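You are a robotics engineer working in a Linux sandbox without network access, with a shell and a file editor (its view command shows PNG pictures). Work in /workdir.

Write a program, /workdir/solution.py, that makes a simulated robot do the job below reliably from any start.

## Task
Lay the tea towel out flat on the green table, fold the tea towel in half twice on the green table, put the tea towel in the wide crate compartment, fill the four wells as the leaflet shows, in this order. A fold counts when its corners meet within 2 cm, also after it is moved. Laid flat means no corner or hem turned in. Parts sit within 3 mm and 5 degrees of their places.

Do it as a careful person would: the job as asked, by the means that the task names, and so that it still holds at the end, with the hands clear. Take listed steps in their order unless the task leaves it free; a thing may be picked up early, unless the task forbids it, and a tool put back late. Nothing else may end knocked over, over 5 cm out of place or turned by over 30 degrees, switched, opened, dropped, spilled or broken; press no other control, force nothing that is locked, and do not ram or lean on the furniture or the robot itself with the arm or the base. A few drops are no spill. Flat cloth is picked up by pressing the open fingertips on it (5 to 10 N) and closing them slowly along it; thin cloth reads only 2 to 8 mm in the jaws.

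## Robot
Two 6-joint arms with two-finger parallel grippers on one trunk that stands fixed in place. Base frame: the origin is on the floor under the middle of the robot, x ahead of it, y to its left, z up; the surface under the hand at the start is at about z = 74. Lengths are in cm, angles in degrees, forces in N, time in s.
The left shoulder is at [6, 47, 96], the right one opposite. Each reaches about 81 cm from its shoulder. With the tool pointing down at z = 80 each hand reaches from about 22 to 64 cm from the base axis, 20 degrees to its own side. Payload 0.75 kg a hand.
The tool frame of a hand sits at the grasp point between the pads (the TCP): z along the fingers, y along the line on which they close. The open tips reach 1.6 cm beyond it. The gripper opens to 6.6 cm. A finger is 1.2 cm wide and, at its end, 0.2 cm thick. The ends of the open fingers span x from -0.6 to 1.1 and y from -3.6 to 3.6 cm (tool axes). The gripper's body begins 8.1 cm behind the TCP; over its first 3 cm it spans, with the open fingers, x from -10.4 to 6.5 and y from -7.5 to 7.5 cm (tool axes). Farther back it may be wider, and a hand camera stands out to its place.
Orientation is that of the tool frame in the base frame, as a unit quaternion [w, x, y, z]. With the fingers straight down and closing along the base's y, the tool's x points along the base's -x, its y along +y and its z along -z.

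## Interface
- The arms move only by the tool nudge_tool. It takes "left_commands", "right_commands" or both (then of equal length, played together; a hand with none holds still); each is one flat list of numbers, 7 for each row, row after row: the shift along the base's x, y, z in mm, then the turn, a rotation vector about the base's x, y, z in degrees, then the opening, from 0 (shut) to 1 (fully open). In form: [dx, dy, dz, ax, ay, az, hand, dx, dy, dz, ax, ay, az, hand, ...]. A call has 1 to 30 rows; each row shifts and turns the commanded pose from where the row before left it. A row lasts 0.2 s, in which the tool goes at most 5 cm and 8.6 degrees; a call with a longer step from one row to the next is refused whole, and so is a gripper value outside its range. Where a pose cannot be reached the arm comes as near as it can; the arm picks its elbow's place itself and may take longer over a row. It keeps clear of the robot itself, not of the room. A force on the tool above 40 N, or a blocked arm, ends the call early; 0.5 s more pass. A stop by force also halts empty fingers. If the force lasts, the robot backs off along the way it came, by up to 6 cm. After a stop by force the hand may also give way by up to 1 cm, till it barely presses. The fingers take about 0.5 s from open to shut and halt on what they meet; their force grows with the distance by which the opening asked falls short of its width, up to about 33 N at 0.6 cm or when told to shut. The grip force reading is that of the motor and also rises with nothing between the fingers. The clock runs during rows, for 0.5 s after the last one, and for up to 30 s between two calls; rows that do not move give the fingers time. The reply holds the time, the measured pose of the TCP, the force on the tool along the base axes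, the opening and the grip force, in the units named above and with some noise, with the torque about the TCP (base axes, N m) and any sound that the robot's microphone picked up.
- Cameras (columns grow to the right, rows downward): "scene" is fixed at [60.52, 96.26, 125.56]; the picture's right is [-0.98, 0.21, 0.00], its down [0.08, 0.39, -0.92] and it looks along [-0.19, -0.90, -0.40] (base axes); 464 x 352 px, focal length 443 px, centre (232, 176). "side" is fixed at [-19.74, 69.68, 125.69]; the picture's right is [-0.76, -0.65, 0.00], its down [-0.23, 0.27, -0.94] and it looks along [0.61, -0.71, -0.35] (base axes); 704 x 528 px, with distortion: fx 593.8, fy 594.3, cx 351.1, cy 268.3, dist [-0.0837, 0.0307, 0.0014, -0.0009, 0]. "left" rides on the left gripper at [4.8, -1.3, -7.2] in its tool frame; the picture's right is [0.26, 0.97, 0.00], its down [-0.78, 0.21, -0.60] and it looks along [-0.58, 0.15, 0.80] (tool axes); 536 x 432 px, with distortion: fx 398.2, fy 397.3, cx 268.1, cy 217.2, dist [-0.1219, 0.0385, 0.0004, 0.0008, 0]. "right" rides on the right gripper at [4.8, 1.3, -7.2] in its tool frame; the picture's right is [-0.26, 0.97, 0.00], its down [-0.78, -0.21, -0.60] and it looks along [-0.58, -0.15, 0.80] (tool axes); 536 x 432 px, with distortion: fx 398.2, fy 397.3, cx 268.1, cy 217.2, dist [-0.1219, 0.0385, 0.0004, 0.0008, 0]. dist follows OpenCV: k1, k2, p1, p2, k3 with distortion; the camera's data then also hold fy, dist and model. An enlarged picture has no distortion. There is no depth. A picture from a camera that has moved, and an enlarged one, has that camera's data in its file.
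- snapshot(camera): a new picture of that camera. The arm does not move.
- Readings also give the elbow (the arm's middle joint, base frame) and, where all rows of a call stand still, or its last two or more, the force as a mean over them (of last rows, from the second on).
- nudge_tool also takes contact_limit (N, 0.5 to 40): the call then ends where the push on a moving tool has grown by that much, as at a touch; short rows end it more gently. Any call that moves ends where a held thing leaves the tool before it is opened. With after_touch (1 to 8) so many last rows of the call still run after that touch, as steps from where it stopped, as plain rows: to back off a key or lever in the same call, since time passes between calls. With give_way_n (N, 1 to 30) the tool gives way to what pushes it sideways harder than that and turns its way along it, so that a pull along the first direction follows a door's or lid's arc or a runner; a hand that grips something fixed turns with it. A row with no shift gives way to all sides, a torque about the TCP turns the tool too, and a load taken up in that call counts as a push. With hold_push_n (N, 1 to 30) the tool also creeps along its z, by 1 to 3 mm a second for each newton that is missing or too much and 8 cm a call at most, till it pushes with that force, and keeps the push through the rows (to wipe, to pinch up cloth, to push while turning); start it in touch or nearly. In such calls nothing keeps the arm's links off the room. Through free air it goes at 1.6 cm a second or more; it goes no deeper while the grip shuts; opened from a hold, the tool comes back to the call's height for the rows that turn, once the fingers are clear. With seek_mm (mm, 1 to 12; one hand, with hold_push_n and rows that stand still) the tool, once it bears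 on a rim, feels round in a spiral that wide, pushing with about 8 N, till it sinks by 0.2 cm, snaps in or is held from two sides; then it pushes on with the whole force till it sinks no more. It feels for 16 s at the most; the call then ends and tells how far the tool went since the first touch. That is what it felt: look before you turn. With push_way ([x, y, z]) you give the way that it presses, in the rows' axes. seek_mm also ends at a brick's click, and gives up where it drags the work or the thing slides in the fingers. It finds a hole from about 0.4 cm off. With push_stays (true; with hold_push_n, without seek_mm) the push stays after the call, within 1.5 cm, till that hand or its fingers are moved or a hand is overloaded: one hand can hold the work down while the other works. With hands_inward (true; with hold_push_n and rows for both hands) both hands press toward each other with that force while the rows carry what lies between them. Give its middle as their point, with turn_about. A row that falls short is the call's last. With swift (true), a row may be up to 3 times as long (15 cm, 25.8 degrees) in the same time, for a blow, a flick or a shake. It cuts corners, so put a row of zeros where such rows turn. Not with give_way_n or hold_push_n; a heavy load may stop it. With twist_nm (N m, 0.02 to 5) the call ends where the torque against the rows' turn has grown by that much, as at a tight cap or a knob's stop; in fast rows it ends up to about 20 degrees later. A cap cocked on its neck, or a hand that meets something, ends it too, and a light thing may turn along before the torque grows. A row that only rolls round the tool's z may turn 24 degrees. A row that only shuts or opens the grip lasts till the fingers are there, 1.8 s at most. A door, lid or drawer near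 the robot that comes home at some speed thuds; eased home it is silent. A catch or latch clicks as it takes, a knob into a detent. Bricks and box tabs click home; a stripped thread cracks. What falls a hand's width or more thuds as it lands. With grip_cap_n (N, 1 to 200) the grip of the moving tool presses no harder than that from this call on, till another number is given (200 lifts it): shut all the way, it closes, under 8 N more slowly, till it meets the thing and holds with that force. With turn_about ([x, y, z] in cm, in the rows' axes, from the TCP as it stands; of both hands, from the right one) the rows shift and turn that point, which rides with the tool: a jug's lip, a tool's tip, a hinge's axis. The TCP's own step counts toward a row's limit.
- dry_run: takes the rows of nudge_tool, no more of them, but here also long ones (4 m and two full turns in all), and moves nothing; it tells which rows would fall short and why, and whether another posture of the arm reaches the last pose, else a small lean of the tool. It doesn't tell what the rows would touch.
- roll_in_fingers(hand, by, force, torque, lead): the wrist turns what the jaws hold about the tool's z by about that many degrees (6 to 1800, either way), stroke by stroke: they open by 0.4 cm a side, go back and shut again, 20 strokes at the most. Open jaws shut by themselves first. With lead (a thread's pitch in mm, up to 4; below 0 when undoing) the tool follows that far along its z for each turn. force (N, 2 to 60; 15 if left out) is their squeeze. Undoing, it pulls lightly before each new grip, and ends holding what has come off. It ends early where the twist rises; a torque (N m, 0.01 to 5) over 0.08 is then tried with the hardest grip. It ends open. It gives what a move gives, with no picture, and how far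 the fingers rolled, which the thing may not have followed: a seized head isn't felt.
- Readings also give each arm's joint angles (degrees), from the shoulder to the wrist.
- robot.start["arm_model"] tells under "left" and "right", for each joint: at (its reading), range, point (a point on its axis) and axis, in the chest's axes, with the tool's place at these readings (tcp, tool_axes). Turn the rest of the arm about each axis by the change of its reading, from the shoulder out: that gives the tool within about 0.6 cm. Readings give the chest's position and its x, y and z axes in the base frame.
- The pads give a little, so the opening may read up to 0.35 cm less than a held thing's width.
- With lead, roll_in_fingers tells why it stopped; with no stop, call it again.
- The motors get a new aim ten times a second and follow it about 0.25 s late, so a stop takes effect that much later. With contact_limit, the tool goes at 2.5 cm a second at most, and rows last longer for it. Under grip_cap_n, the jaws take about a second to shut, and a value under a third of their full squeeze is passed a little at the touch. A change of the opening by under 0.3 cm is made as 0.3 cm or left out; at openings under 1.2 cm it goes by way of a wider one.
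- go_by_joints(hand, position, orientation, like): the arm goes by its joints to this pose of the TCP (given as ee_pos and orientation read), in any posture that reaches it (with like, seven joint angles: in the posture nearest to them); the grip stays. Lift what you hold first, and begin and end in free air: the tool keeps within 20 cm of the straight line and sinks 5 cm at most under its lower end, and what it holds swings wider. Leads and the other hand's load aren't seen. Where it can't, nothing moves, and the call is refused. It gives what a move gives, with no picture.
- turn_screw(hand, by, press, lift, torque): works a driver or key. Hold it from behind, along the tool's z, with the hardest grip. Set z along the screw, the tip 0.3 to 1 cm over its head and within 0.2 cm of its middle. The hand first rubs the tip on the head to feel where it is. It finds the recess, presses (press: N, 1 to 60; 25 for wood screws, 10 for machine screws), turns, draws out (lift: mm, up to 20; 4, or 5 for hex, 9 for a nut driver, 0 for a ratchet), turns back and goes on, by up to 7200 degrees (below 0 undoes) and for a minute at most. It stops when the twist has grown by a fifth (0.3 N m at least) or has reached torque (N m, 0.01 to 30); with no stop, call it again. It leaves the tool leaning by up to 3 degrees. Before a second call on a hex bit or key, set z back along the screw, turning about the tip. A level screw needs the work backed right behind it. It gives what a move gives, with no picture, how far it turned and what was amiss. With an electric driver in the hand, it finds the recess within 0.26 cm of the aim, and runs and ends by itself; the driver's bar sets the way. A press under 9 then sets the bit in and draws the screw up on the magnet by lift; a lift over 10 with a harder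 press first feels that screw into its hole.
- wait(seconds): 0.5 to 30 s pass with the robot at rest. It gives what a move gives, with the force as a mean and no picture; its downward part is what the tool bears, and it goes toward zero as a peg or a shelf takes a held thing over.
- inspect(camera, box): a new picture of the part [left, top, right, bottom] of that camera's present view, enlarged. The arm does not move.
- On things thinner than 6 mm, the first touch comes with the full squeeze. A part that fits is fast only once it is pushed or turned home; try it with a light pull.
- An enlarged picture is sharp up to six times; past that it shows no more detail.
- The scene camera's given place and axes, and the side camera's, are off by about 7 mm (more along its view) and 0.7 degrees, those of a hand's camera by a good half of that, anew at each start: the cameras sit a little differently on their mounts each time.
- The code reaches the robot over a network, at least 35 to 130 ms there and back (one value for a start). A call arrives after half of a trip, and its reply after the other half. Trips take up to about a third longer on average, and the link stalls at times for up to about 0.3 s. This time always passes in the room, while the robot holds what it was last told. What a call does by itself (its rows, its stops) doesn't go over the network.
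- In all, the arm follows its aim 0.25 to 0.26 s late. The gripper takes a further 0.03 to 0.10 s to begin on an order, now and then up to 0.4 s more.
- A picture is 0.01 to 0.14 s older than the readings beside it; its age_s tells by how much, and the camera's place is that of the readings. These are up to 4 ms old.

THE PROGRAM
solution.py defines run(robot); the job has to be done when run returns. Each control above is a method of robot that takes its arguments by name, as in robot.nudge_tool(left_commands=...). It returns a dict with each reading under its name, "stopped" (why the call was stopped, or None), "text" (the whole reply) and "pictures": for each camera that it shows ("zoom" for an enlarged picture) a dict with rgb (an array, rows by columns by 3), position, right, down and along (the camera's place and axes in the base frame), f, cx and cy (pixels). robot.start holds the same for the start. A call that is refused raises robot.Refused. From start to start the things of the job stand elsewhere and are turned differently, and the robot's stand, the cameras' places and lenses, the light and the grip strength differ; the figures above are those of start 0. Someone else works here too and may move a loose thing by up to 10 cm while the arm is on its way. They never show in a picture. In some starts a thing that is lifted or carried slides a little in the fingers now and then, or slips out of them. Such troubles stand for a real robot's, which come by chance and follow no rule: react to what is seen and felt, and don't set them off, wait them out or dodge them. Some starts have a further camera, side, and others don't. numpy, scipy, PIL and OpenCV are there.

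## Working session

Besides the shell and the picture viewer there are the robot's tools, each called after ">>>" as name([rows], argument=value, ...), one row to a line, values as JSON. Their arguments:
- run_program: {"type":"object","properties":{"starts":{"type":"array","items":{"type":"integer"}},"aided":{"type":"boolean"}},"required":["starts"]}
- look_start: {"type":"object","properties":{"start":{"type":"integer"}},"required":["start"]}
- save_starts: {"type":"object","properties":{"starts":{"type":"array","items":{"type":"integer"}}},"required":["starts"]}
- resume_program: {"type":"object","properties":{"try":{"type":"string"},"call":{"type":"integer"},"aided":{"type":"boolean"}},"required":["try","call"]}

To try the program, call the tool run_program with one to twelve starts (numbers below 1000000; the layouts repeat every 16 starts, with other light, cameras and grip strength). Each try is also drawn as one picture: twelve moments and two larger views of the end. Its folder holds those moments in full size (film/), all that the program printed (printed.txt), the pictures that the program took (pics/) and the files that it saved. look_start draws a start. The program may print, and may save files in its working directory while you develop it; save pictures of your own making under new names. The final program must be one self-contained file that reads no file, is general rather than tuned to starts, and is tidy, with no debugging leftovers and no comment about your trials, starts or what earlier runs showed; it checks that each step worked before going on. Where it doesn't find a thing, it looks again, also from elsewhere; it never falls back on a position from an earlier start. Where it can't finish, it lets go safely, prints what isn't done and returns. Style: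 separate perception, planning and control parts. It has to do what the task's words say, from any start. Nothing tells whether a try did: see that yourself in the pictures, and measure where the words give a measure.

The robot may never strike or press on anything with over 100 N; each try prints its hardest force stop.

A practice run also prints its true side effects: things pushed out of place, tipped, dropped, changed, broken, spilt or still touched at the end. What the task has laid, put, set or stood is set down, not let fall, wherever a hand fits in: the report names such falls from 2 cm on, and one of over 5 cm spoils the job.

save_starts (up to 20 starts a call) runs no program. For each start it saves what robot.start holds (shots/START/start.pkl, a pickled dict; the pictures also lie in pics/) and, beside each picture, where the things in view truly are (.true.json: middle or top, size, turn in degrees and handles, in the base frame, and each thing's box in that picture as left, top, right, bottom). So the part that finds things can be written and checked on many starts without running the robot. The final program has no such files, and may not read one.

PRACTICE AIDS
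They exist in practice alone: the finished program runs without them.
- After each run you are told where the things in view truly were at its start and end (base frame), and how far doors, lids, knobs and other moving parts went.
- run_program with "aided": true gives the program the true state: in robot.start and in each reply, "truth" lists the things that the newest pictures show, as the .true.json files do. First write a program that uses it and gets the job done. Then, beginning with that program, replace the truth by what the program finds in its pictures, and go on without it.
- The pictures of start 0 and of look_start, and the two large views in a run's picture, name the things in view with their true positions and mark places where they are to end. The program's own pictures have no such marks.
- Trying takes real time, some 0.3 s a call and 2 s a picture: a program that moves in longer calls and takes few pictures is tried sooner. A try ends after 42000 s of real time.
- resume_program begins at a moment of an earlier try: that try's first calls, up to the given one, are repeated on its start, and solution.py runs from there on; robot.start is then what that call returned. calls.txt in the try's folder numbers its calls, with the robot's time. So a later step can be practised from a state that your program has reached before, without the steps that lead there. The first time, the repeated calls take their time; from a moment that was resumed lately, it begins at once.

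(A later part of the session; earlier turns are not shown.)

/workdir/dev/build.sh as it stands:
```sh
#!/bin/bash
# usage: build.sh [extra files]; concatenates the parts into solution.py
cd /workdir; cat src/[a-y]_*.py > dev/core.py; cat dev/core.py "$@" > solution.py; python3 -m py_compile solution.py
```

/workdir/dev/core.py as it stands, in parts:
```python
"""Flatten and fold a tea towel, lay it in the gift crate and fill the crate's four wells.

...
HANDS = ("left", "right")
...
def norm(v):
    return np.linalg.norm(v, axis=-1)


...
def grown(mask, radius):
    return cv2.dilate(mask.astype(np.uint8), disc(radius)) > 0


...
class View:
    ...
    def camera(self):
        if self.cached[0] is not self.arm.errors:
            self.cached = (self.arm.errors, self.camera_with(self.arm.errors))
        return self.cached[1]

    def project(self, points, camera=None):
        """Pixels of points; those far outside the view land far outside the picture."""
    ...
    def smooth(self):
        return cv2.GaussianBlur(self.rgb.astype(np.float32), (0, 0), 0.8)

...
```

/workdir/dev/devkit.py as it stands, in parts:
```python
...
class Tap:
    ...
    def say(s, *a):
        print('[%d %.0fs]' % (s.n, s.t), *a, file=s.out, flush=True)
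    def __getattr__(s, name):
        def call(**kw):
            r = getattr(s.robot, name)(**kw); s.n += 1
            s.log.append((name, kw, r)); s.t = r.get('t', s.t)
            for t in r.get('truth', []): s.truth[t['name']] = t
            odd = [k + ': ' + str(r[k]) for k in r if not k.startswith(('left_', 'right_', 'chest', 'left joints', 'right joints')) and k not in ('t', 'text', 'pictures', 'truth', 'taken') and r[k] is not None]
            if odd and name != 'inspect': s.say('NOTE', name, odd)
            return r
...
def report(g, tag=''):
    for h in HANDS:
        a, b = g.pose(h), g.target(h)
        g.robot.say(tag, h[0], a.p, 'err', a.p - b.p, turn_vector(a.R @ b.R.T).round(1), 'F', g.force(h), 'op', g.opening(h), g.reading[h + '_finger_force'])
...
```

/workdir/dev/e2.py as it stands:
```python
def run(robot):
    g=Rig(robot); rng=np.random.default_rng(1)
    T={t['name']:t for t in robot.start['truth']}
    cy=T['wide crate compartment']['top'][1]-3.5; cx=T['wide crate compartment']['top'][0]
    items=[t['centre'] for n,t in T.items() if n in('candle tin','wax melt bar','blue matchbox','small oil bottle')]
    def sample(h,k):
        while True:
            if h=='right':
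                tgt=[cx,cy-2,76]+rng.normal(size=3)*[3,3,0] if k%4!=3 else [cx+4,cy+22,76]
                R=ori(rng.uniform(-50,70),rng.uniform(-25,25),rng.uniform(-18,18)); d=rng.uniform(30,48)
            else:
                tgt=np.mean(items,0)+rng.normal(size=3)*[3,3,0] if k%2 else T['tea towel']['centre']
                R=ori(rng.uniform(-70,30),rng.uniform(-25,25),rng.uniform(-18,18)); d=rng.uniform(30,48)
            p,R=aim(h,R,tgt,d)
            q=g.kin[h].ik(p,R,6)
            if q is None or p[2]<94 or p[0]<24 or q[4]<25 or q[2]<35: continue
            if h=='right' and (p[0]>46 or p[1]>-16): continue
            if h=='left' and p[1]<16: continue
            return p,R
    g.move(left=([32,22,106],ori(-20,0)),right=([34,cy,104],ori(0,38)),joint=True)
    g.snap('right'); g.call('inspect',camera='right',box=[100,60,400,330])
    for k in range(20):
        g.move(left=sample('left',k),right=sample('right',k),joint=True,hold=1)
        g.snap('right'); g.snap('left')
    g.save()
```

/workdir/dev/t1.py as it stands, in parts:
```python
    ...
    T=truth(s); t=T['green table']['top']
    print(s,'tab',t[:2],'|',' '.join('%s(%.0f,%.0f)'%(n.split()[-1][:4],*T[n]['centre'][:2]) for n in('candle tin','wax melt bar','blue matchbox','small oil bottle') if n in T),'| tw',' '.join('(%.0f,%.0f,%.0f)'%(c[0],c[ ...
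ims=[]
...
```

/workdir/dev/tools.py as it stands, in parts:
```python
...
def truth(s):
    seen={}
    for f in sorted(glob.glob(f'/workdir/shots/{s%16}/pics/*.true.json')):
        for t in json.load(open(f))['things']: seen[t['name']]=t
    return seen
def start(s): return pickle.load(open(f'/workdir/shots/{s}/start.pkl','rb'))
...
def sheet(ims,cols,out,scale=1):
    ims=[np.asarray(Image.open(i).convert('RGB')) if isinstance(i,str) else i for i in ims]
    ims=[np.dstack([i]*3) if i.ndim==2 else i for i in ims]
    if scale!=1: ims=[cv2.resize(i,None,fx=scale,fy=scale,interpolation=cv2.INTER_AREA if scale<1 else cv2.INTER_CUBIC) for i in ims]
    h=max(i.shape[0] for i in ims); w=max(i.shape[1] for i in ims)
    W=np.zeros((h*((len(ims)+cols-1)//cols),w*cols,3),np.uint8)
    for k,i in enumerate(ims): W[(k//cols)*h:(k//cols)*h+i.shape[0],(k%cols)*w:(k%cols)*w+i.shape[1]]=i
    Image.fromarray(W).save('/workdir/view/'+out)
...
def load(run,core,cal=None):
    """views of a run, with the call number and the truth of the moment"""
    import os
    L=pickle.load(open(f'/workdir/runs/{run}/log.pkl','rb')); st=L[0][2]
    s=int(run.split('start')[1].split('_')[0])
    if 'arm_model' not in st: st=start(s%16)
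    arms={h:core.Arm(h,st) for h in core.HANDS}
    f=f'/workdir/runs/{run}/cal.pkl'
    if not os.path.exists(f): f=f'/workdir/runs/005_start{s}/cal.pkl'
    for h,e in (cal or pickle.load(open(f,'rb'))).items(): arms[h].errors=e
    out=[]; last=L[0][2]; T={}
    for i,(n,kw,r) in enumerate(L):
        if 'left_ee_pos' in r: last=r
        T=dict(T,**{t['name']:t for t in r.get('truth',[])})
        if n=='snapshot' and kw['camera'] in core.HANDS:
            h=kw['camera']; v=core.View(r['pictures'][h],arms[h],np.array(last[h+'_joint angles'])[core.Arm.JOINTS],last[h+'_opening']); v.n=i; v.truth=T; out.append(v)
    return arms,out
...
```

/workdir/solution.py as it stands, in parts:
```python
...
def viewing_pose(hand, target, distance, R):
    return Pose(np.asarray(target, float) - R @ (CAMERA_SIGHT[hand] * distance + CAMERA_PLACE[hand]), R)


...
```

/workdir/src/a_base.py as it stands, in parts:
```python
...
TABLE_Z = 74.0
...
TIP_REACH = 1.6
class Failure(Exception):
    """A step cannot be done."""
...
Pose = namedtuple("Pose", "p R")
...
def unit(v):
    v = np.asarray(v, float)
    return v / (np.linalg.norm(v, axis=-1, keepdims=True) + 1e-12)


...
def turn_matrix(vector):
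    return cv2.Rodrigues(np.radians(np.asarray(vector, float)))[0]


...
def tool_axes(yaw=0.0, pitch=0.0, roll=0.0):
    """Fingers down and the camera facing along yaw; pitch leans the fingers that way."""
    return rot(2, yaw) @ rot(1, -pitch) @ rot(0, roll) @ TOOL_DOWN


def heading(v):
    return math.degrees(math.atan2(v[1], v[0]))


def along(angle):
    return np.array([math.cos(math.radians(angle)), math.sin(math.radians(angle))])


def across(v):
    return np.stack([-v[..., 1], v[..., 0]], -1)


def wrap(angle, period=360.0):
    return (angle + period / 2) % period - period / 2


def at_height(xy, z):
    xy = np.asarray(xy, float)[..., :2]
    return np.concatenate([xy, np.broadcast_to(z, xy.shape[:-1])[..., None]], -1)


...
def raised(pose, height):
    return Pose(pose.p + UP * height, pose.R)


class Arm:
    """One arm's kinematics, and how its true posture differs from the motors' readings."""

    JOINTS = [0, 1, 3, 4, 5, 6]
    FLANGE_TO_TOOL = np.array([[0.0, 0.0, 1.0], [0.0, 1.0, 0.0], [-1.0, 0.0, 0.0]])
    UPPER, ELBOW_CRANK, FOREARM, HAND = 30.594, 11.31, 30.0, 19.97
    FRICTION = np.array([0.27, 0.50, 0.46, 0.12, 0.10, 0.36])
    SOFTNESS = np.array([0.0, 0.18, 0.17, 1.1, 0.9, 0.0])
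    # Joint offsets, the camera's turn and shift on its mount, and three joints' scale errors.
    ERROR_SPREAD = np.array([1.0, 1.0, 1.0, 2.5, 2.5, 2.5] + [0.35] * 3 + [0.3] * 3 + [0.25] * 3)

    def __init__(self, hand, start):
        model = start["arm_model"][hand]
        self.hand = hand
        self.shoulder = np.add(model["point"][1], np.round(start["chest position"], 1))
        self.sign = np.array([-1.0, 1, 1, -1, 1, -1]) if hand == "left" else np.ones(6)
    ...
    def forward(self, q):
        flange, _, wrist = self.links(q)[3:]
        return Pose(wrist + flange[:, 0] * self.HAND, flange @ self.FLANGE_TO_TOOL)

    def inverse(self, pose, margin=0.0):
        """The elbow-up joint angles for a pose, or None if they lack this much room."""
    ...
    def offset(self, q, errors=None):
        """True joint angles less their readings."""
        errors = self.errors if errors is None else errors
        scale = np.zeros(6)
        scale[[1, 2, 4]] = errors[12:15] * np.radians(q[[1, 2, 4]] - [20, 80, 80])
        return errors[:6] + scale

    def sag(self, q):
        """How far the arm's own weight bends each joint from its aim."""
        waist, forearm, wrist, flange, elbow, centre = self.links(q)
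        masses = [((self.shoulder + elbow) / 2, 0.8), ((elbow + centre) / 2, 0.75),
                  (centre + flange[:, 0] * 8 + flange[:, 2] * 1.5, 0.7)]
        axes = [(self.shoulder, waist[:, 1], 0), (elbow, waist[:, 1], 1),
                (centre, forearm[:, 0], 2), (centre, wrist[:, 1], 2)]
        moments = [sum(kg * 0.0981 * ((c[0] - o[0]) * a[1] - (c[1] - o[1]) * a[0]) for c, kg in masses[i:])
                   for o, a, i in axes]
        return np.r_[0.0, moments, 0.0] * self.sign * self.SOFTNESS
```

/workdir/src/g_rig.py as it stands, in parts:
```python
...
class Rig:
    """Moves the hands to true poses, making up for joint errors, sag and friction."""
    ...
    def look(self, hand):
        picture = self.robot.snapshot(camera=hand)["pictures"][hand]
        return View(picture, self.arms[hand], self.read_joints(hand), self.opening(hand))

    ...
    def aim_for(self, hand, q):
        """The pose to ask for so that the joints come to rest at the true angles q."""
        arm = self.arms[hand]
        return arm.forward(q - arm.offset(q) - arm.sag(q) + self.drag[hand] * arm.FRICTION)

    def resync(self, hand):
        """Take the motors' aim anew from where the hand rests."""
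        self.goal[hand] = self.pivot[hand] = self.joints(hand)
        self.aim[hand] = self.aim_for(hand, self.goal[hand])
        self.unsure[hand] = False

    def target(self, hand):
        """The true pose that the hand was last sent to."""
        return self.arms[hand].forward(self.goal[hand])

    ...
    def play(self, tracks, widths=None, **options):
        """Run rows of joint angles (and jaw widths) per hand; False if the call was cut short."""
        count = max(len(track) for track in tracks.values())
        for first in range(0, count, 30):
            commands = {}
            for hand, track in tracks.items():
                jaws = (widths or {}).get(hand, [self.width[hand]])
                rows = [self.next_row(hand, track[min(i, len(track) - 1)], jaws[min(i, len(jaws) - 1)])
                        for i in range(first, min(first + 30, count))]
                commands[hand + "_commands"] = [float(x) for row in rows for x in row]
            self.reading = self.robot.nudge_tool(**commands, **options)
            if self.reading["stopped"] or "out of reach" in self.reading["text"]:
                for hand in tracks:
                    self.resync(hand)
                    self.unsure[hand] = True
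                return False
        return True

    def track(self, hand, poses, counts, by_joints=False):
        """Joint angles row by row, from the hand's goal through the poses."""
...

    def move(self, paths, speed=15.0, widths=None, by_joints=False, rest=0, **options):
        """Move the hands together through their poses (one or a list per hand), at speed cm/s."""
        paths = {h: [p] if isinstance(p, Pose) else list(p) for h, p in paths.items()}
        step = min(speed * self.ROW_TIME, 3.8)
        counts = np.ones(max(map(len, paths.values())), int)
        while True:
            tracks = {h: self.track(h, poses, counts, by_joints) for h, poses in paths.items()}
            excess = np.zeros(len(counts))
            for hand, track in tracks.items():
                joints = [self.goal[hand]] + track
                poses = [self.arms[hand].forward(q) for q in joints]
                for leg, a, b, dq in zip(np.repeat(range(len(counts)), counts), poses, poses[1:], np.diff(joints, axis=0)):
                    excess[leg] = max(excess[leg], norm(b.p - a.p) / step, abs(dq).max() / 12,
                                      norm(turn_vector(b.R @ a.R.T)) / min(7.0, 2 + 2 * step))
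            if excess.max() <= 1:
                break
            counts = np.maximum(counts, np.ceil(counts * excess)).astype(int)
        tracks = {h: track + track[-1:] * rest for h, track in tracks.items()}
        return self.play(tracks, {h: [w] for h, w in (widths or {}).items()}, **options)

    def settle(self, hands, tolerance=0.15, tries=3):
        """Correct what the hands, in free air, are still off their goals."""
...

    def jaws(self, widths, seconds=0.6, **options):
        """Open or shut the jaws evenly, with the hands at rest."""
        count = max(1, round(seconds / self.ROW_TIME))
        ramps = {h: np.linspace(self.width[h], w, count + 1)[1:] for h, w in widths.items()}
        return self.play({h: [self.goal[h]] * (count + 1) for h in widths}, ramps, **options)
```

View /workdir/view/a3.png

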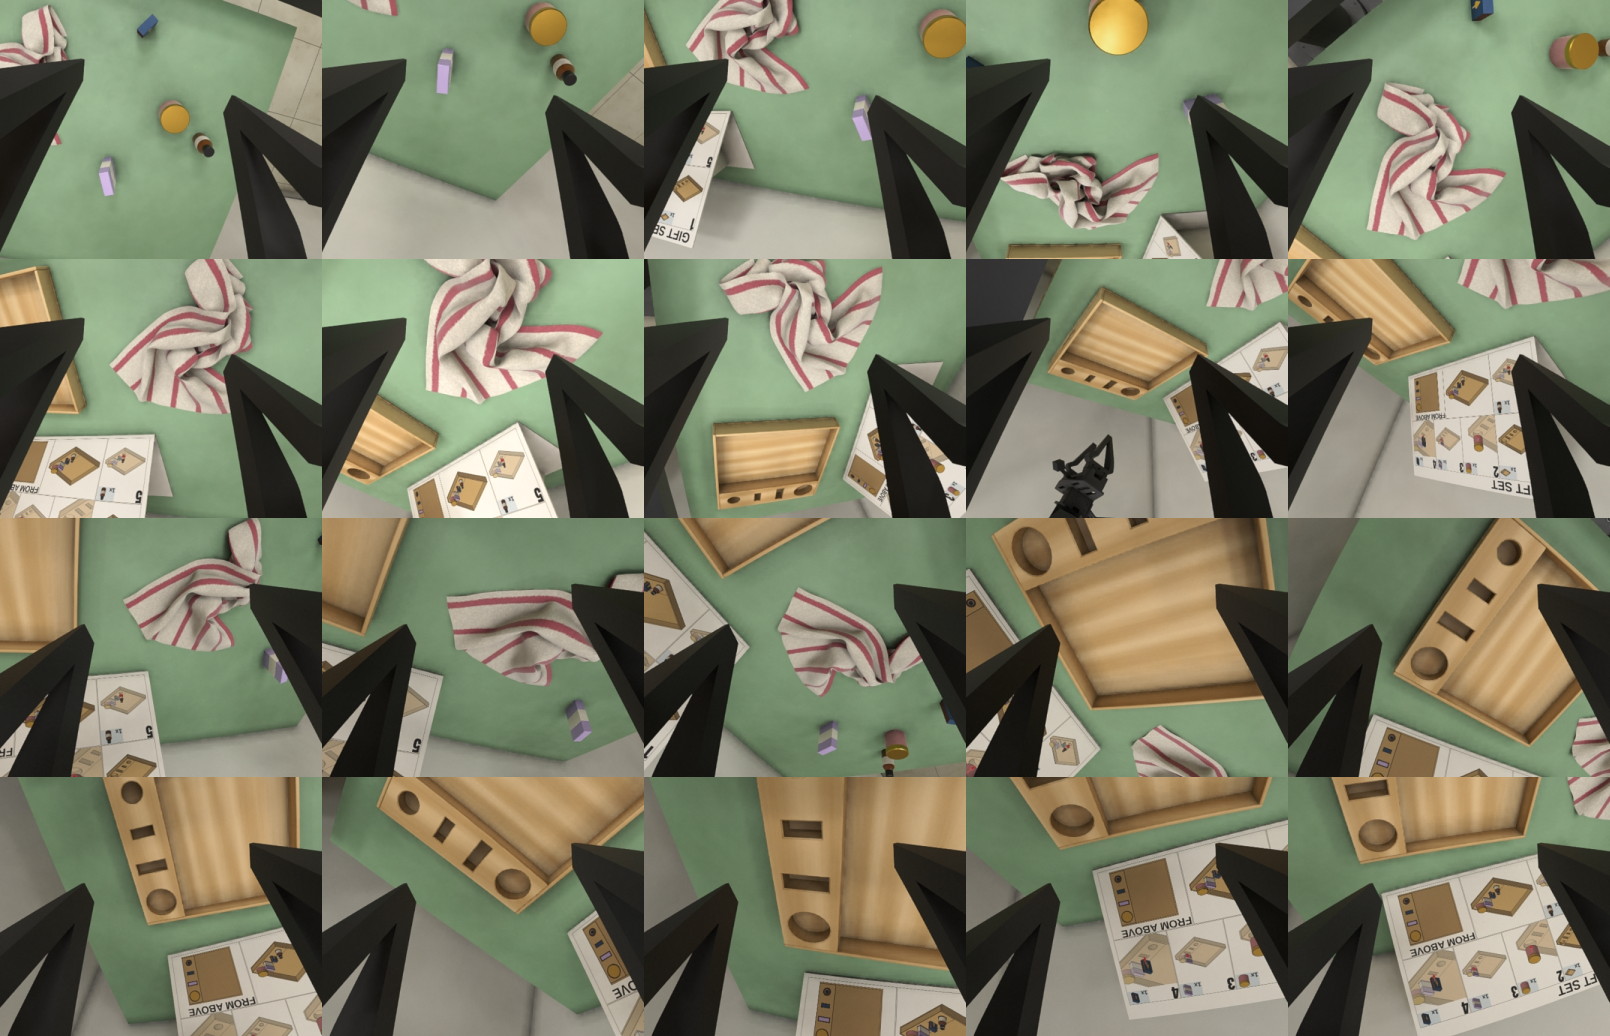

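```bash
cd /workdir/dev; cat > t6.py <<'E'
from tools import *
import core
import matplotlib
S=[0,1,2,3,4,5,8,9,12,13,14,15]
for s in S:
    arms,V=load(f'005_start{s}',core)
    for h in core.HANDS:
        out=[]
        for v in V[:20]:
            if v.arm.hand!=h: continue
            f=v.smooth+4; g=(f[...,1]>1.12*f[...,0])&(f[...,1]>1.08*f[...,2])&(f[...,1]>70)
            if g.mean()<.03: continue
            p=f[g]; out.append([*np.median(np.log(p[:,[0,2]]/p[:,1:2]),0),np.median(p[:,1]),np.percentile(v.smooth[400:,:60].max(2),90),(v.rgb.max(2)>250).mean()])
        out=np.array(out); print(s,h[0],out.mean(0),out.std(0),out[:,2].min().round(),out[:,2:].max(0))
E
python3 t6.py 2>&1 || (sed -i '/matplotlib/d' t6.py; python3 t6.py)
```

```text
Traceback (most recent call last):
  File "/workdir/dev/t6.py", line 3, in <module>
    import matplotlib
ModuleNotFoundError: No module named 'matplotlib'
0 l [ -0.19  -0.2  168.28 181.2    0.  ] [ 0.    0.    9.72 45.07  0.  ] 154.0 [183.56 241.22   0.01]
0 r [ -0.19  -0.21 168.49 134.09   0.13] [ 0.    0.01 15.1  12.35  0.05] 139.0 [202.67 155.82   0.22]
1 l [ -0.19  -0.21 211.3  217.37   0.05] [ 0.    0.    6.08 28.11  0.04] 204.0 [221.06 254.78   0.11]
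1 r [ -0.22  -0.21 216.02  40.95   0.2 ] [ 0.01  0.   17.84  5.95  0.1 ] 181.0 [239.5   46.46   0.39]
2 l [ -0.18  -0.24 167.59 190.     0.  ] [ 0.    0.    8.76 32.67  0.  ] 153.0 [181.43 241.56   0.02]
2 r [ -0.17  -0.29 147.13 170.66   0.  ] [ 0.    0.01 14.01 28.71  0.  ] 132.0 [172.7  240.78   0.  ]
3 l [ -0.17  -0.24 168.08 180.31   0.01] [ 0.    0.01  9.93 32.44  0.02] 158.0 [193.04 233.08   0.05]
3 r [ -0.18  -0.26 134.83 151.7    0.  ] [ 0.    0.01  9.6  24.03  0.  ] 124.0 [153.06 193.35   0.  ]
4 l [ -0.17  -0.27 177.34 187.06   0.  ] [ 0.    0.    8.07 27.82  0.  ] 162.0 [190.89 225.24   0.01]
4 r [ -0.18  -0.28 145.87 165.1    0.  ] [ 0.    0.01  9.55 19.49  0.  ] 131.0 [161.61 194.8    0.  ]
5 l [ -0.18  -0.23 184.95 200.65   0.03] [ 0.    0.01  8.34 53.8   0.03] 168.0 [195.92 254.69   0.11]
5 r [ -0.21  -0.25 167.44 198.54   0.01] [ 0.    0.01 17.88 33.75  0.01] 144.0 [192.91 254.73   0.02]
8 l [ -0.16  -0.26 218.8  197.68   0.06] [ 0.    0.   12.38 54.56  0.05] 197.0 [239.1  244.87   0.15]
8 r [ -0.15  -0.27 193.84 204.88   0.02] [ 0.    0.   11.99 25.64  0.02] 174.0 [213.12 243.7    0.08]
9 l [ -0.23  -0.2  205.88 206.43   0.03] [ 0.    0.    8.11 46.91  0.02] 187.0 [216.91 252.74   0.06]
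9 r [ -0.19  -0.24 167.29 182.69   0.  ] [ 0.    0.01  8.28 22.56  0.  ] 157.0 [181.38 221.78   0.02]
12 l [ -0.24  -0.21 178.12 174.05   0.  ] [ 0.    0.    8.23 42.11  0.  ] 155.0 [185.51 222.44   0.01]
12 r [ -0.17  -0.26 168.19 182.     0.01] [ 0.    0.01  8.77 17.07  0.02] 156.0 [182.23 205.79   0.05]
13 l [ -0.23  -0.2  189.16 187.6    0.01] [ 0.    0.   12.07 28.59  0.01] 161.0 [210.63 247.91   0.05]
13 r [ -0.23  -0.18 187.79 192.26   0.02] [ 0.    0.    4.98 25.77  0.02] 179.0 [197.16 233.92   0.04]
14 l [ -0.17  -0.23 201.51 208.98   0.01] [ 0.    0.   11.94 28.16  0.02] 185.0 [220.7  247.78   0.05]
14 r [ -0.19  -0.21 192.   183.22   0.04] [ 0.    0.   16.21 24.22  0.07] 151.0 [212.46 223.88   0.19]
15 l [ -0.16  -0.24 211.87 185.92   0.06] [ 0.    0.   11.33 42.05  0.05] 195.0 [232.95 222.54   0.17]
15 r [ -0.15  -0.25 190.54 216.99   0.1 ] [ 0.    0.01 12.03 22.76  0.11] 171.0 [212.58 253.58   0.33]
```

```bash
cd /workdir/dev; cat > t7.py <<'E'
from tools import *
import core
ims=[]
for s,idx in ((1,(1,3,5,11,13)),(15,(1,3,5,7,11)),(0,(1,3,5,0,4)),(8,(0,2,4,6,8))):
    arms,V=load(f'005_start{s}',core)
    ims+=[V[i].rgb for i in idx]
sheet(ims,5,'a.png',0.6)
E
python3 t7.py
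```

```text
(no output)
```

View /workdir/view/a.png

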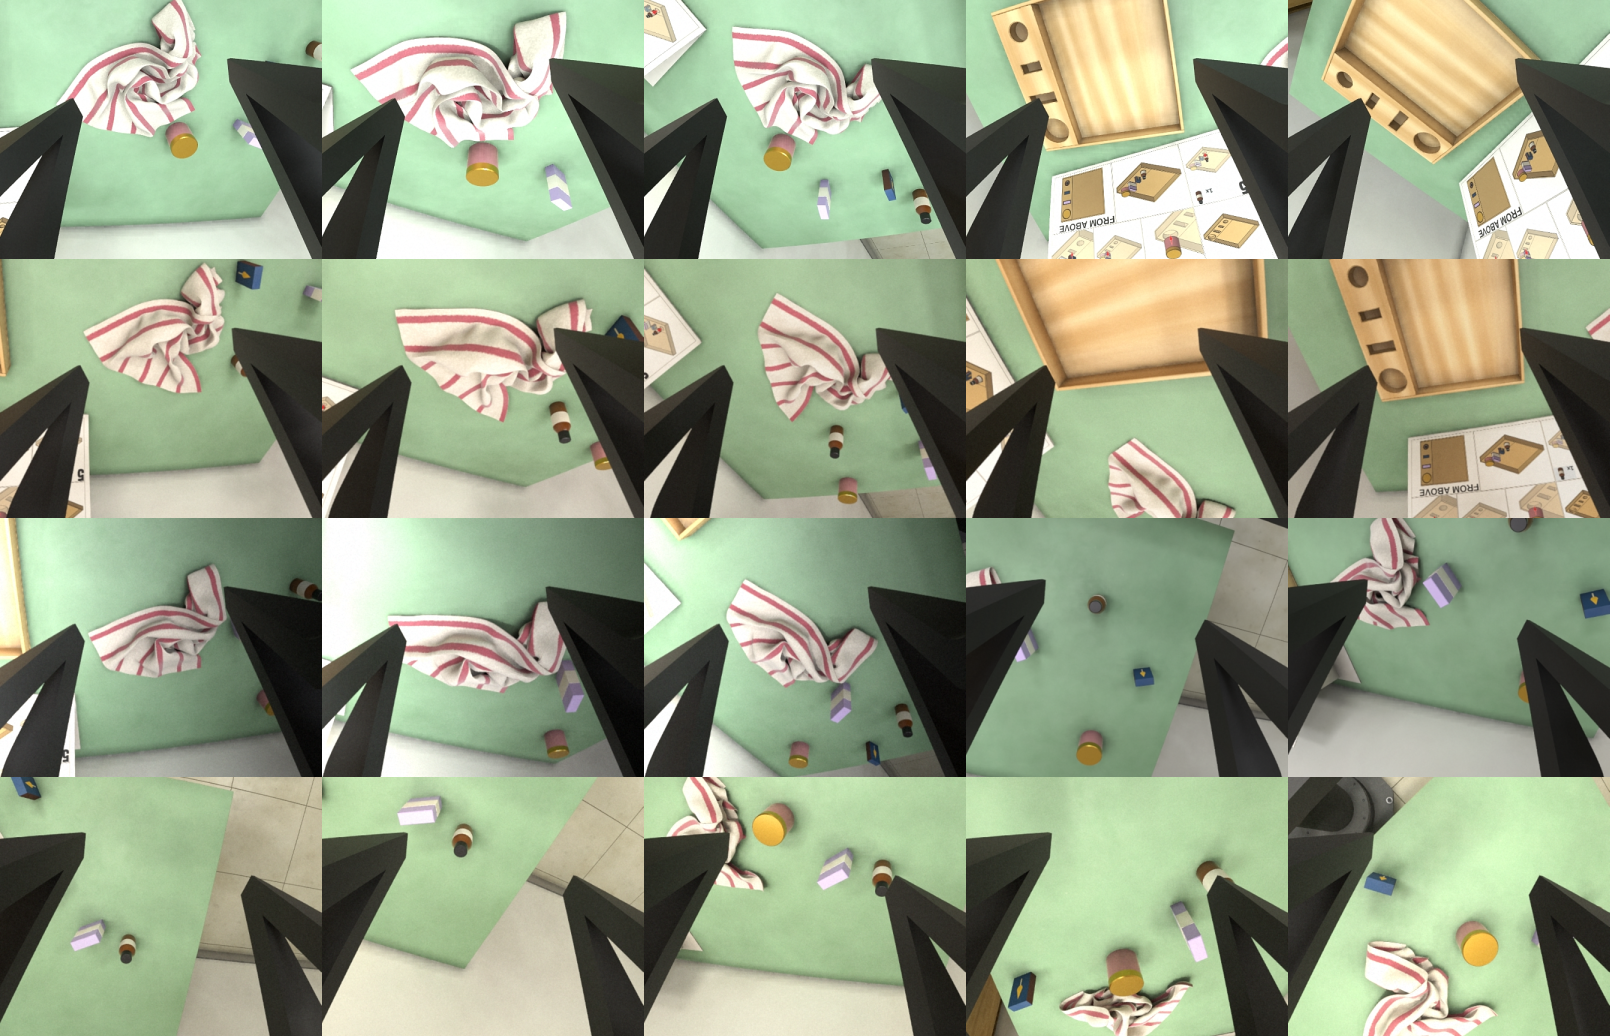

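```bash
cd /workdir/dev; cat > t8.py <<'E'
from tools import *
import core
from core import *
S=[0,1,2,3,4,5,8,9,12,13,14,15]
def chroma(v):
    f=v.smooth+4; c=np.log(f[...,[0,2]]/f[...,1:2])
    g=(c[...,0]<-.11)&(c[...,1]<-.08)&(f[...,1]>70)&(f[...,1]<250)
    t=np.median(c[g],0) if g.mean()>.02 else np.array([-.19,-.23])
    return c-t
ims=[]
for s in S:
    arms,V=load(f'005_start{s}',core); V=V[:20]
    hid={h:grown(np.percentile([v.smooth.max(2) for v in V if v.arm.hand==h],80,axis=0)<80,5) for h in HANDS}
    X,Y=np.meshgrid(np.arange(92,12,-.25),np.arange(62,-86,-.25),indexing='ij'); G=np.dstack([X,Y,X*0+74.1])
    free=np.zeros(X.shape); seen=np.zeros(X.shape); acc=np.zeros(X.shape+(3,)); W=np.zeros(X.shape)
    for v in V:
        c=chroma(v); tab=(c[...,0]<.085)&(abs(c[...,1])<.11)&(c[...,0]>-.15)&(v.smooth[...,1]>45)
        u=v.project(G).astype(np.float32); rm=lambda a:cv2.remap(a.astype(np.float32),u[...,0],u[...,1],cv2.INTER_LINEAR)
        ok=rm(~hid[v.arm.hand])>.99; t=rm(tab)*ok; free+=t; seen+=ok
        d=G-v.camera.p; w=ok*(-d[...,2]/norm(d))**30+1e-12*ok; acc+=rm(v.rgb)*w[...,None]; W+=w
    im=(acc/np.maximum(W,1e-20)[...,None]); m=(free>.6); im[m]=(40,90,40); im[seen==0]=(0,0,80)
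    im=im.astype(np.uint8).copy()
    for x in range(20,91,10): cv2.line(im,(0,int((92-x)*4)),(8,int((92-x)*4)),(255,255,0))
    for c in truth(s)['tea towel']['own_corners']: cv2.circle(im,(int((62-c[1])*4),int((92-c[0])*4)),3,(0,255,255))
    cv2.putText(im,str(s),(12,20),0,.7,(255,255,0),2); ims.append(im)
sheet(ims,3,'a.png')
E
python3 t8.py
```

```text
(no output)
```

View /workdir/view/a.png

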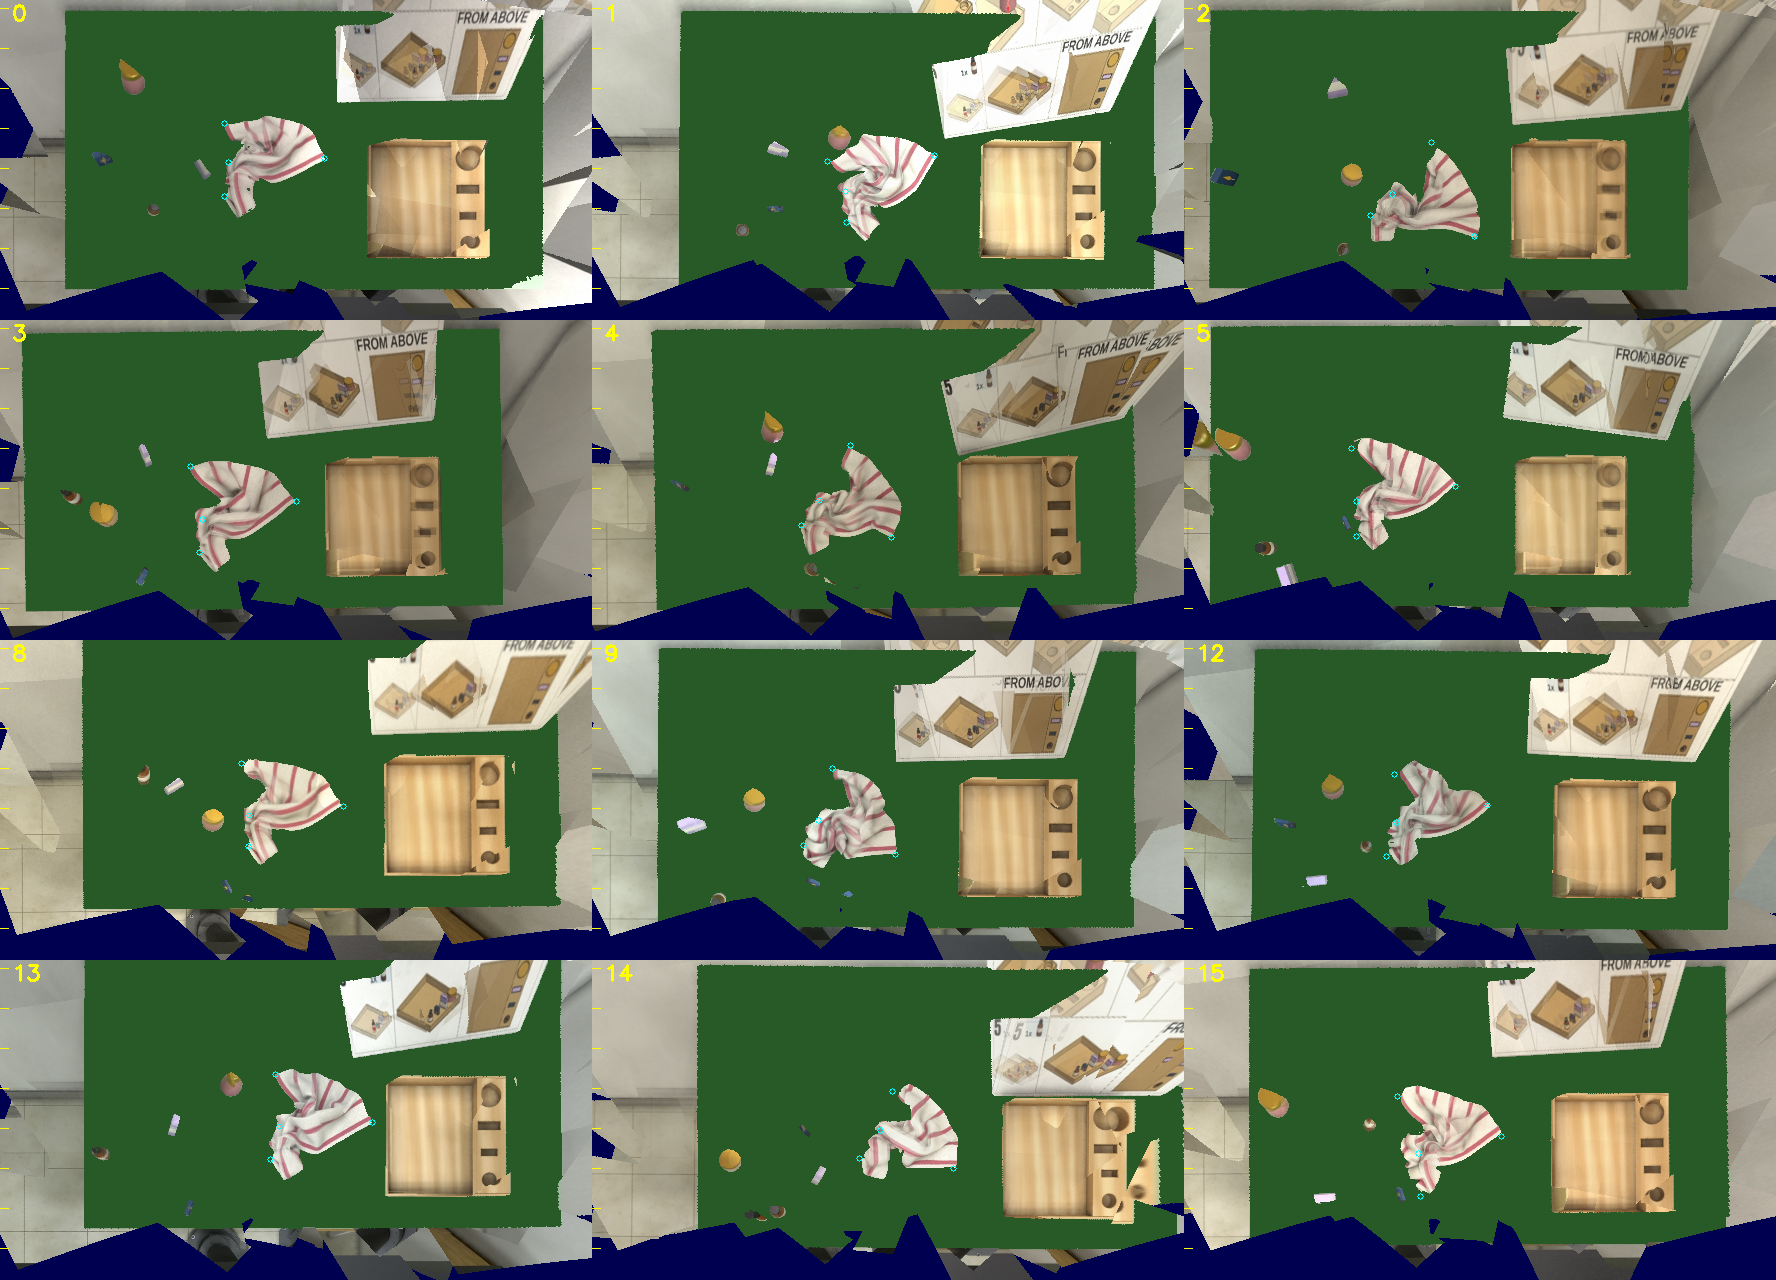

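```bash
cd /workdir; python3 - <<'E'
import re
p='src/a_base.py'; s=open(p).read()
s=s.replace('''    FRICTION = np.array([0.27, 0.50, 0.46, 0.12, 0.10, 0.36])
''','''    FRICTION = np.array([0.30, 0.25, 0.28, 0.14, 0.08, 0.30])
''')
s=s.replace('''    def sag(self, q):
''','''    def rest_error(self, q, direction):
        """How far each joint stops from its aim after moving in the given direction."""
        sag = self.sag(q)
        return sag - direction * (self.FRICTION + 0.35 * abs(sag))

    def sag(self, q):
''')
open(p,'w').write(s)
p='src/g_rig.py'; s=open(p).read()
s=s.replace("arm.forward(q - arm.offset(q) - arm.sag(q) + self.drag[hand] * arm.FRICTION)","arm.forward(q - arm.offset(q) - arm.rest_error(q, self.drag[hand]))")
s=s.replace('''        tracks = {h: track + track[-1:] * rest for h, track in tracks.items()}
''','''        for hand, track in tracks.items():
            before, end = ([self.goal[hand]] + track)[-2:]
            track[-1:] = [end + (before - end) * left for left in (0.35, 0.08) if ease] + [end] * (1 + rest)
''').replace("by_joints=False, rest=0, **options):\n        \"\"\"Move the hands","by_joints=False, ease=True, rest=0, **options):\n        \"\"\"Move the hands")
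s=s[:s.index("    def jaws(")]+'''    def jaws(self, widths, rows=2, goals=None, **options):
        """Open or shut the jaws evenly over so many rows, while the hands go on to goals."""
        goals = {h: (goals or {}).get(h, raised(self.target(h), 0.02)) for h in widths}
        tracks = {h: self.track(h, [goals[h]], [rows + 1]) for h in widths}
        ramps = {h: np.linspace(self.width[h], w, rows + 1)[1:] for h, w in widths.items()}
        return self.play(tracks, ramps, **options)
'''
open(p,'w').write(s)
p='dev/devkit.py'; s=open(p).read()
s=s.replace("'truth', 'taken')","'truth', 'taken', 'head pan, tilt')")
open(p,'w').write(s)
E
cat > dev/mkcal.py <<'E'
import pickle,glob,numpy as np
out={}
for d in sorted(glob.glob('/workdir/runs/*_start*')):
    try: cal=pickle.load(open(d+'/cal.pkl','rb'))
    except Exception: continue
    st=pickle.load(open(d+'/log.pkl','rb'))[0][2]
    if st.get('t',0)>0: continue
    out[tuple(st['left_ee_pos'])]=(int(d.split('start')[1]),{h:[round(float(x),3) for x in e] for h,e in cal.items()})
open('/workdir/dev/cals.py','w').write('\nCALS='+repr(out)+'\n')
print(sorted(v[0] for v in out.values()))
E
python3 dev/mkcal.py
cat > dev/e4.py <<'E'
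def leaned(spin,toward,angle):
    return turn_matrix(np.r_[-across(unit(toward[:2])),0]*angle)@tool_axes(spin)
def upright(g,h,p,spin,least=0):
    arm=g.arms[h]; p=np.array(p,float)
    for a in range(least,100,3):
        P=Pose(p,leaned(spin,p-arm.shoulder,a))
        if arm.inverse(P,3) is not None: return P
    raise Failure('no pose %s %s %s'%(h,p,spin))
def tip_pose(xy,yaw,pitch,z=TABLE_Z):
    R=tool_axes(yaw,pitch); P=Pose(at_height(xy,z)-R@[0.25,0,TIP_REACH],R)
    return raised(P,0.6*abs(R[2,0]))
def plan_pinch(g,h,corner,out,inner=3.0,outer=1.3,swing=45,want=None,z=TABLE_Z):
    arm=g.arms[h]; best=None
    for sw in np.arange(-swing,swing+1,15):
        n=along(out+sw)
        if swing: q=corner-along(out)*2.2; b=1.556/math.cos(math.radians(45-abs(sw))); i=inner-0.6*abs(sw)/45; e=q+n*b
        else: e=corner; i=inner
        for flip in(90,-90):
            yaw=wrap(out+sw+flip)
            for pitch in sorted(range(-36,46,3),key=abs):
                P=tip_pose(e+n*(outer-i)/2,yaw,pitch,z)
                if all(arm.inverse(x,3) is not None for x in(P,raised(P,5),Pose(P.p-np.r_[n*2,0],P.R))):
                    cost=abs(pitch)+abs(sw)*.3+abs(wrap(yaw-(heading(e-arm.shoulder[:2]) if want is None else want)))*.1
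                    if best is None or cost<best[0]: best=(cost,dict(P=P,yaw=yaw,n=n,w=i+outer,at=e-n*i,corner=corner,out=out,pitch=pitch,sw=sw))
                    break
    if best is None: raise Failure('no pinch %s %s'%(h,corner))
    return best[1]
def tw(g,tag):
    g.robot.snapshot(camera='scene'); T=g.robot.truth['tea towel']
    g.robot.say(tag,'open',T['lies_open'],'top',T['top_z'],T['own_corners']); return np.array(T['own_corners'])[:,:2]
def pinch(g,G,press=.7,scoop=1.0,look=True):
    g.move({h:upright(g,h,G[h]['P'].p+[0,0,9],G[h]['yaw']) for h in G},by_joints=True,widths={h:G[h]['w'] for h in G},ease=False)
    g.move({h:raised(G[h]['P'],1.2) for h in G},speed=10); g.settle(G,.25,1)
    g.move({h:raised(G[h]['P'],-press) for h in G},speed=4,ease=False); report(g,'pressed')
    if look: [g.look(h) for h in G]
    g.jaws({h:0 for h in G},7,{h:Pose(G[h]['P'].p-np.r_[G[h]['n']*G[h]['w']/2*scoop,press],G[h]['P'].R) for h in G}); report(g,'shut')
    g.move({h:raised(g.target(h),press+1.5) for h in G},speed=6); report(g,'up')
    if look: [g.look(h) for h in G]
def final_spin(G,edge0,edge1,inward1):
    beta=wrap(heading(G['n'])-edge0)
    same=(wrap(G['out']+180-edge0)>0)==(wrap(inward1-edge1)>0)
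    return G['yaw']+wrap(edge1-edge0)+(0 if same else wrap(180-2*beta))
def hang_lay(g,G,edge0,span,length,y,x0,x1):
    s={'left':1,'right':-1}
    spin={h:final_spin(G[h],edge0[h],-90*s[h],-45*s[h]) for h in G}; g.robot.say('spin',spin)
    now={h:g.target(h).p for h in G}; mid=(now['left']+now['right'])/2; d=now['left']-now['right']; a0=heading(d); half=min(norm(d[:2])/2,span/2)
    top=TABLE_Z+length+2.5; path={h:[] for h in G}
    for t in(.25,.5,.75,1):
        c=at_height(mid[:2]+(np.array([x0,y])-mid[:2])*t**2,mid[2]+(top-mid[2])*min(1,t*1.3))
        for h in G: path[h].append(upright(g,h,c+np.r_[along(a0+wrap(90-a0)*t)*(half+(span/2-half)*t)*s[h],0],G[h]['yaw']+(spin[h]-G[h]['yaw'])*t))
    g.move(path,speed=15,rest=4); report(g,'hang'); tw(g,'hang'); g.robot.snapshot(camera='side') if 'side' in g.robot.start['pictures'] else 0
    g.move({h:[upright(g,h,[x0+(x1-x0)*t,y+s[h]*span/2,top+(77-top)*min(1,t*1.05)],spin[h]) for t in(.2,.4,.6,.8,.95,1)] for h in G},speed=12); report(g,'laid'); tw(g,'laid')
    release(g,G)
def release(g,G,w=3.5):
    g.jaws({h:w for h in G},3)
    g.move({h:raised(g.target(h),6) for h in G},speed=10,ease=False)
def overview(g,tag,at=(42,2)):
    g.move({h:viewing_pose(h,(at[0],at[1]+s*11,74),40,tool_axes(-s*25,-4)) for h,s in zip(HANDS,(1,-1))},by_joints=True,widths={h:6.6 for h in HANDS})
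    [g.look(h) for h in HANDS]; return tw(g,tag)
def main(robot):
    g=Rig(robot); S,cal=CALS[tuple(robot.start['left_ee_pos'])]
    for h in HANDS: g.arms[h].errors=np.array(cal[h]); g.resync(h)
    T=robot.truth['tea towel']; C=np.array(T['own_corners'])[:,:2]; mid=np.array(T['centre'][:2])
    outs={3:(65,-105),5:(62,-108),1:(100,-80)}[S]
    G={'left':plan_pinch(g,'left',C[2],outs[0]),'right':plan_pinch(g,'right',C[3],outs[1])}; robot.say(G)
    pinch(g,G)
    hang_lay(g,G,{'left':outs[0]-135,'right':outs[1]+135},24.5,43,3 if S!=1 else -2,60,29)
    C=overview(g,'lay1')
    # left long edge 2-1
    e=heading(C[1]-C[2]); G={'right':plan_pinch(g,'right',C[2],e+135),'left':plan_pinch(g,'left',C[1],e+45)}; robot.say(G)
    pinch(g,G); y=6 if S!=1 else 2
    hang_lay(g,G,{'right':e,'left':e+180},39.5,28,y,61,28.5)
    C=overview(g,'lay2')
    # fold 1: far corners 0 (left) and 3 (right) onto 1 and 2
    e=heading(C[0]-C[3]); G={'left':plan_pinch(g,'left',C[0],e-45),'right':plan_pinch(g,'right',C[3],e-135)}; robot.say(G)
    pinch(g,G)
    path={}
    for h,a,b,ed,inw in(('left',0,1,e+180,e-135),('right',3,2,e,e-45)):
        spin=final_spin(G[h],ed,ed,inw); u=unit(C[b]-C[a]); off=G[h]['at']-C[a]; end=C[b]+off-2*u*(off@u); p0=G[h]['at']
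        path[h]=[upright(g,h,at_height(p0+(end-p0)*t,z),G[h]['yaw']+(spin-G[h]['yaw'])*t) for t,z in((.15,80),(.35,85),(.5,86.5),(.7,83),(.9,78.5),(1,76.8))]
    g.move(path,speed=10); report(g,'fold1'); tw(g,'fold1 held'); release(g,G)
    C=overview(g,'fold1',(36,y))
    # fold 2
    u=unit(C[2]-C[1]); side=across(u); E=(C[0]+C[1])/2+side*7.2
    G={'left':plan_pinch(g,'left',E,heading(-u),inner=3,outer=2,swing=0,want=0)}; robot.say(G)
    g.move({'right':Pose(np.array([30,-30,105.]),tool_axes(20,0))},by_joints=True)
    pinch(g,G); pull=max(0,-7-C[2][1])
    P=g.target('left'); g.move({'left':Pose(P.p-np.r_[u*pull,0],P.R)},speed=8); C=tw(g,'pulled')
    p0=g.target('left').p[:2]; end=(C[2]+C[3])/2+side*7.2-u*3
    g.move({'left':[upright(g,'left',at_height(p0+(end-p0)*t,z),G['left']['yaw']) for t,z in((.15,82),(.35,89),(.5,92),(.7,86),(.9,79.5),(1,77.2))]},speed=10); report(g,'fold2'); tw(g,'fold2 held'); release(g,G)
    C=overview(g,'fold2',(36,0))
    # transfer
    E=C.mean(0)+side*7; G={'right':plan_pinch(g,'right',E,heading(u),inner=3.5,outer=2.5,swing=0,want=0)}; robot.say(G)
    g.move({'left':Pose(np.array([30,30,105.]),tool_axes(-20,0))},by_joints=True)
    pinch(g,G); K=np.array(robot.truth['wide crate compartment']['top']); p0=g.target('right').p; yaw=G['right']['yaw']; spin=yaw+wrap(180-heading(u))
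    g.move({'right':[upright(g,'right',p0+[0,10,12],yaw),upright(g,'right',p0+[0,12,25],yaw),upright(g,'right',[K[0]+11,K[1],101],spin)]},speed=12,rest=3); tw(g,'carried')
    g.move({'right':[upright(g,'right',[K[0]+x,K[1],z],spin) for x,z in((11.5,96),(4,89),(-4,82),(-8.5,78))]},speed=10); report(g,'in'); tw(g,'in'); release(g,G,2.5)
    g.move({'right':viewing_pose('right',K,36,tool_axes(0,-10))},by_joints=True,widths={'right':6.6}); g.look('right'); tw(g,'end')
E
cat > dev/fake.py <<'E'
"""kinematic stand-in for dry checks"""
import sys,pickle,numpy as np,importlib.util
from tools import start,truth
spec=importlib.util.spec_from_file_location('sol','/workdir/solution.py'); sol=importlib.util.module_from_spec(spec); spec.loader.exec_module(sol)
E
dev/build.sh dev/devkit.py dev/cals.py dev/e4.py
```

```text
[0, 1, 2, 3, 4, 5, 8, 9, 12, 13, 14, 15]
```

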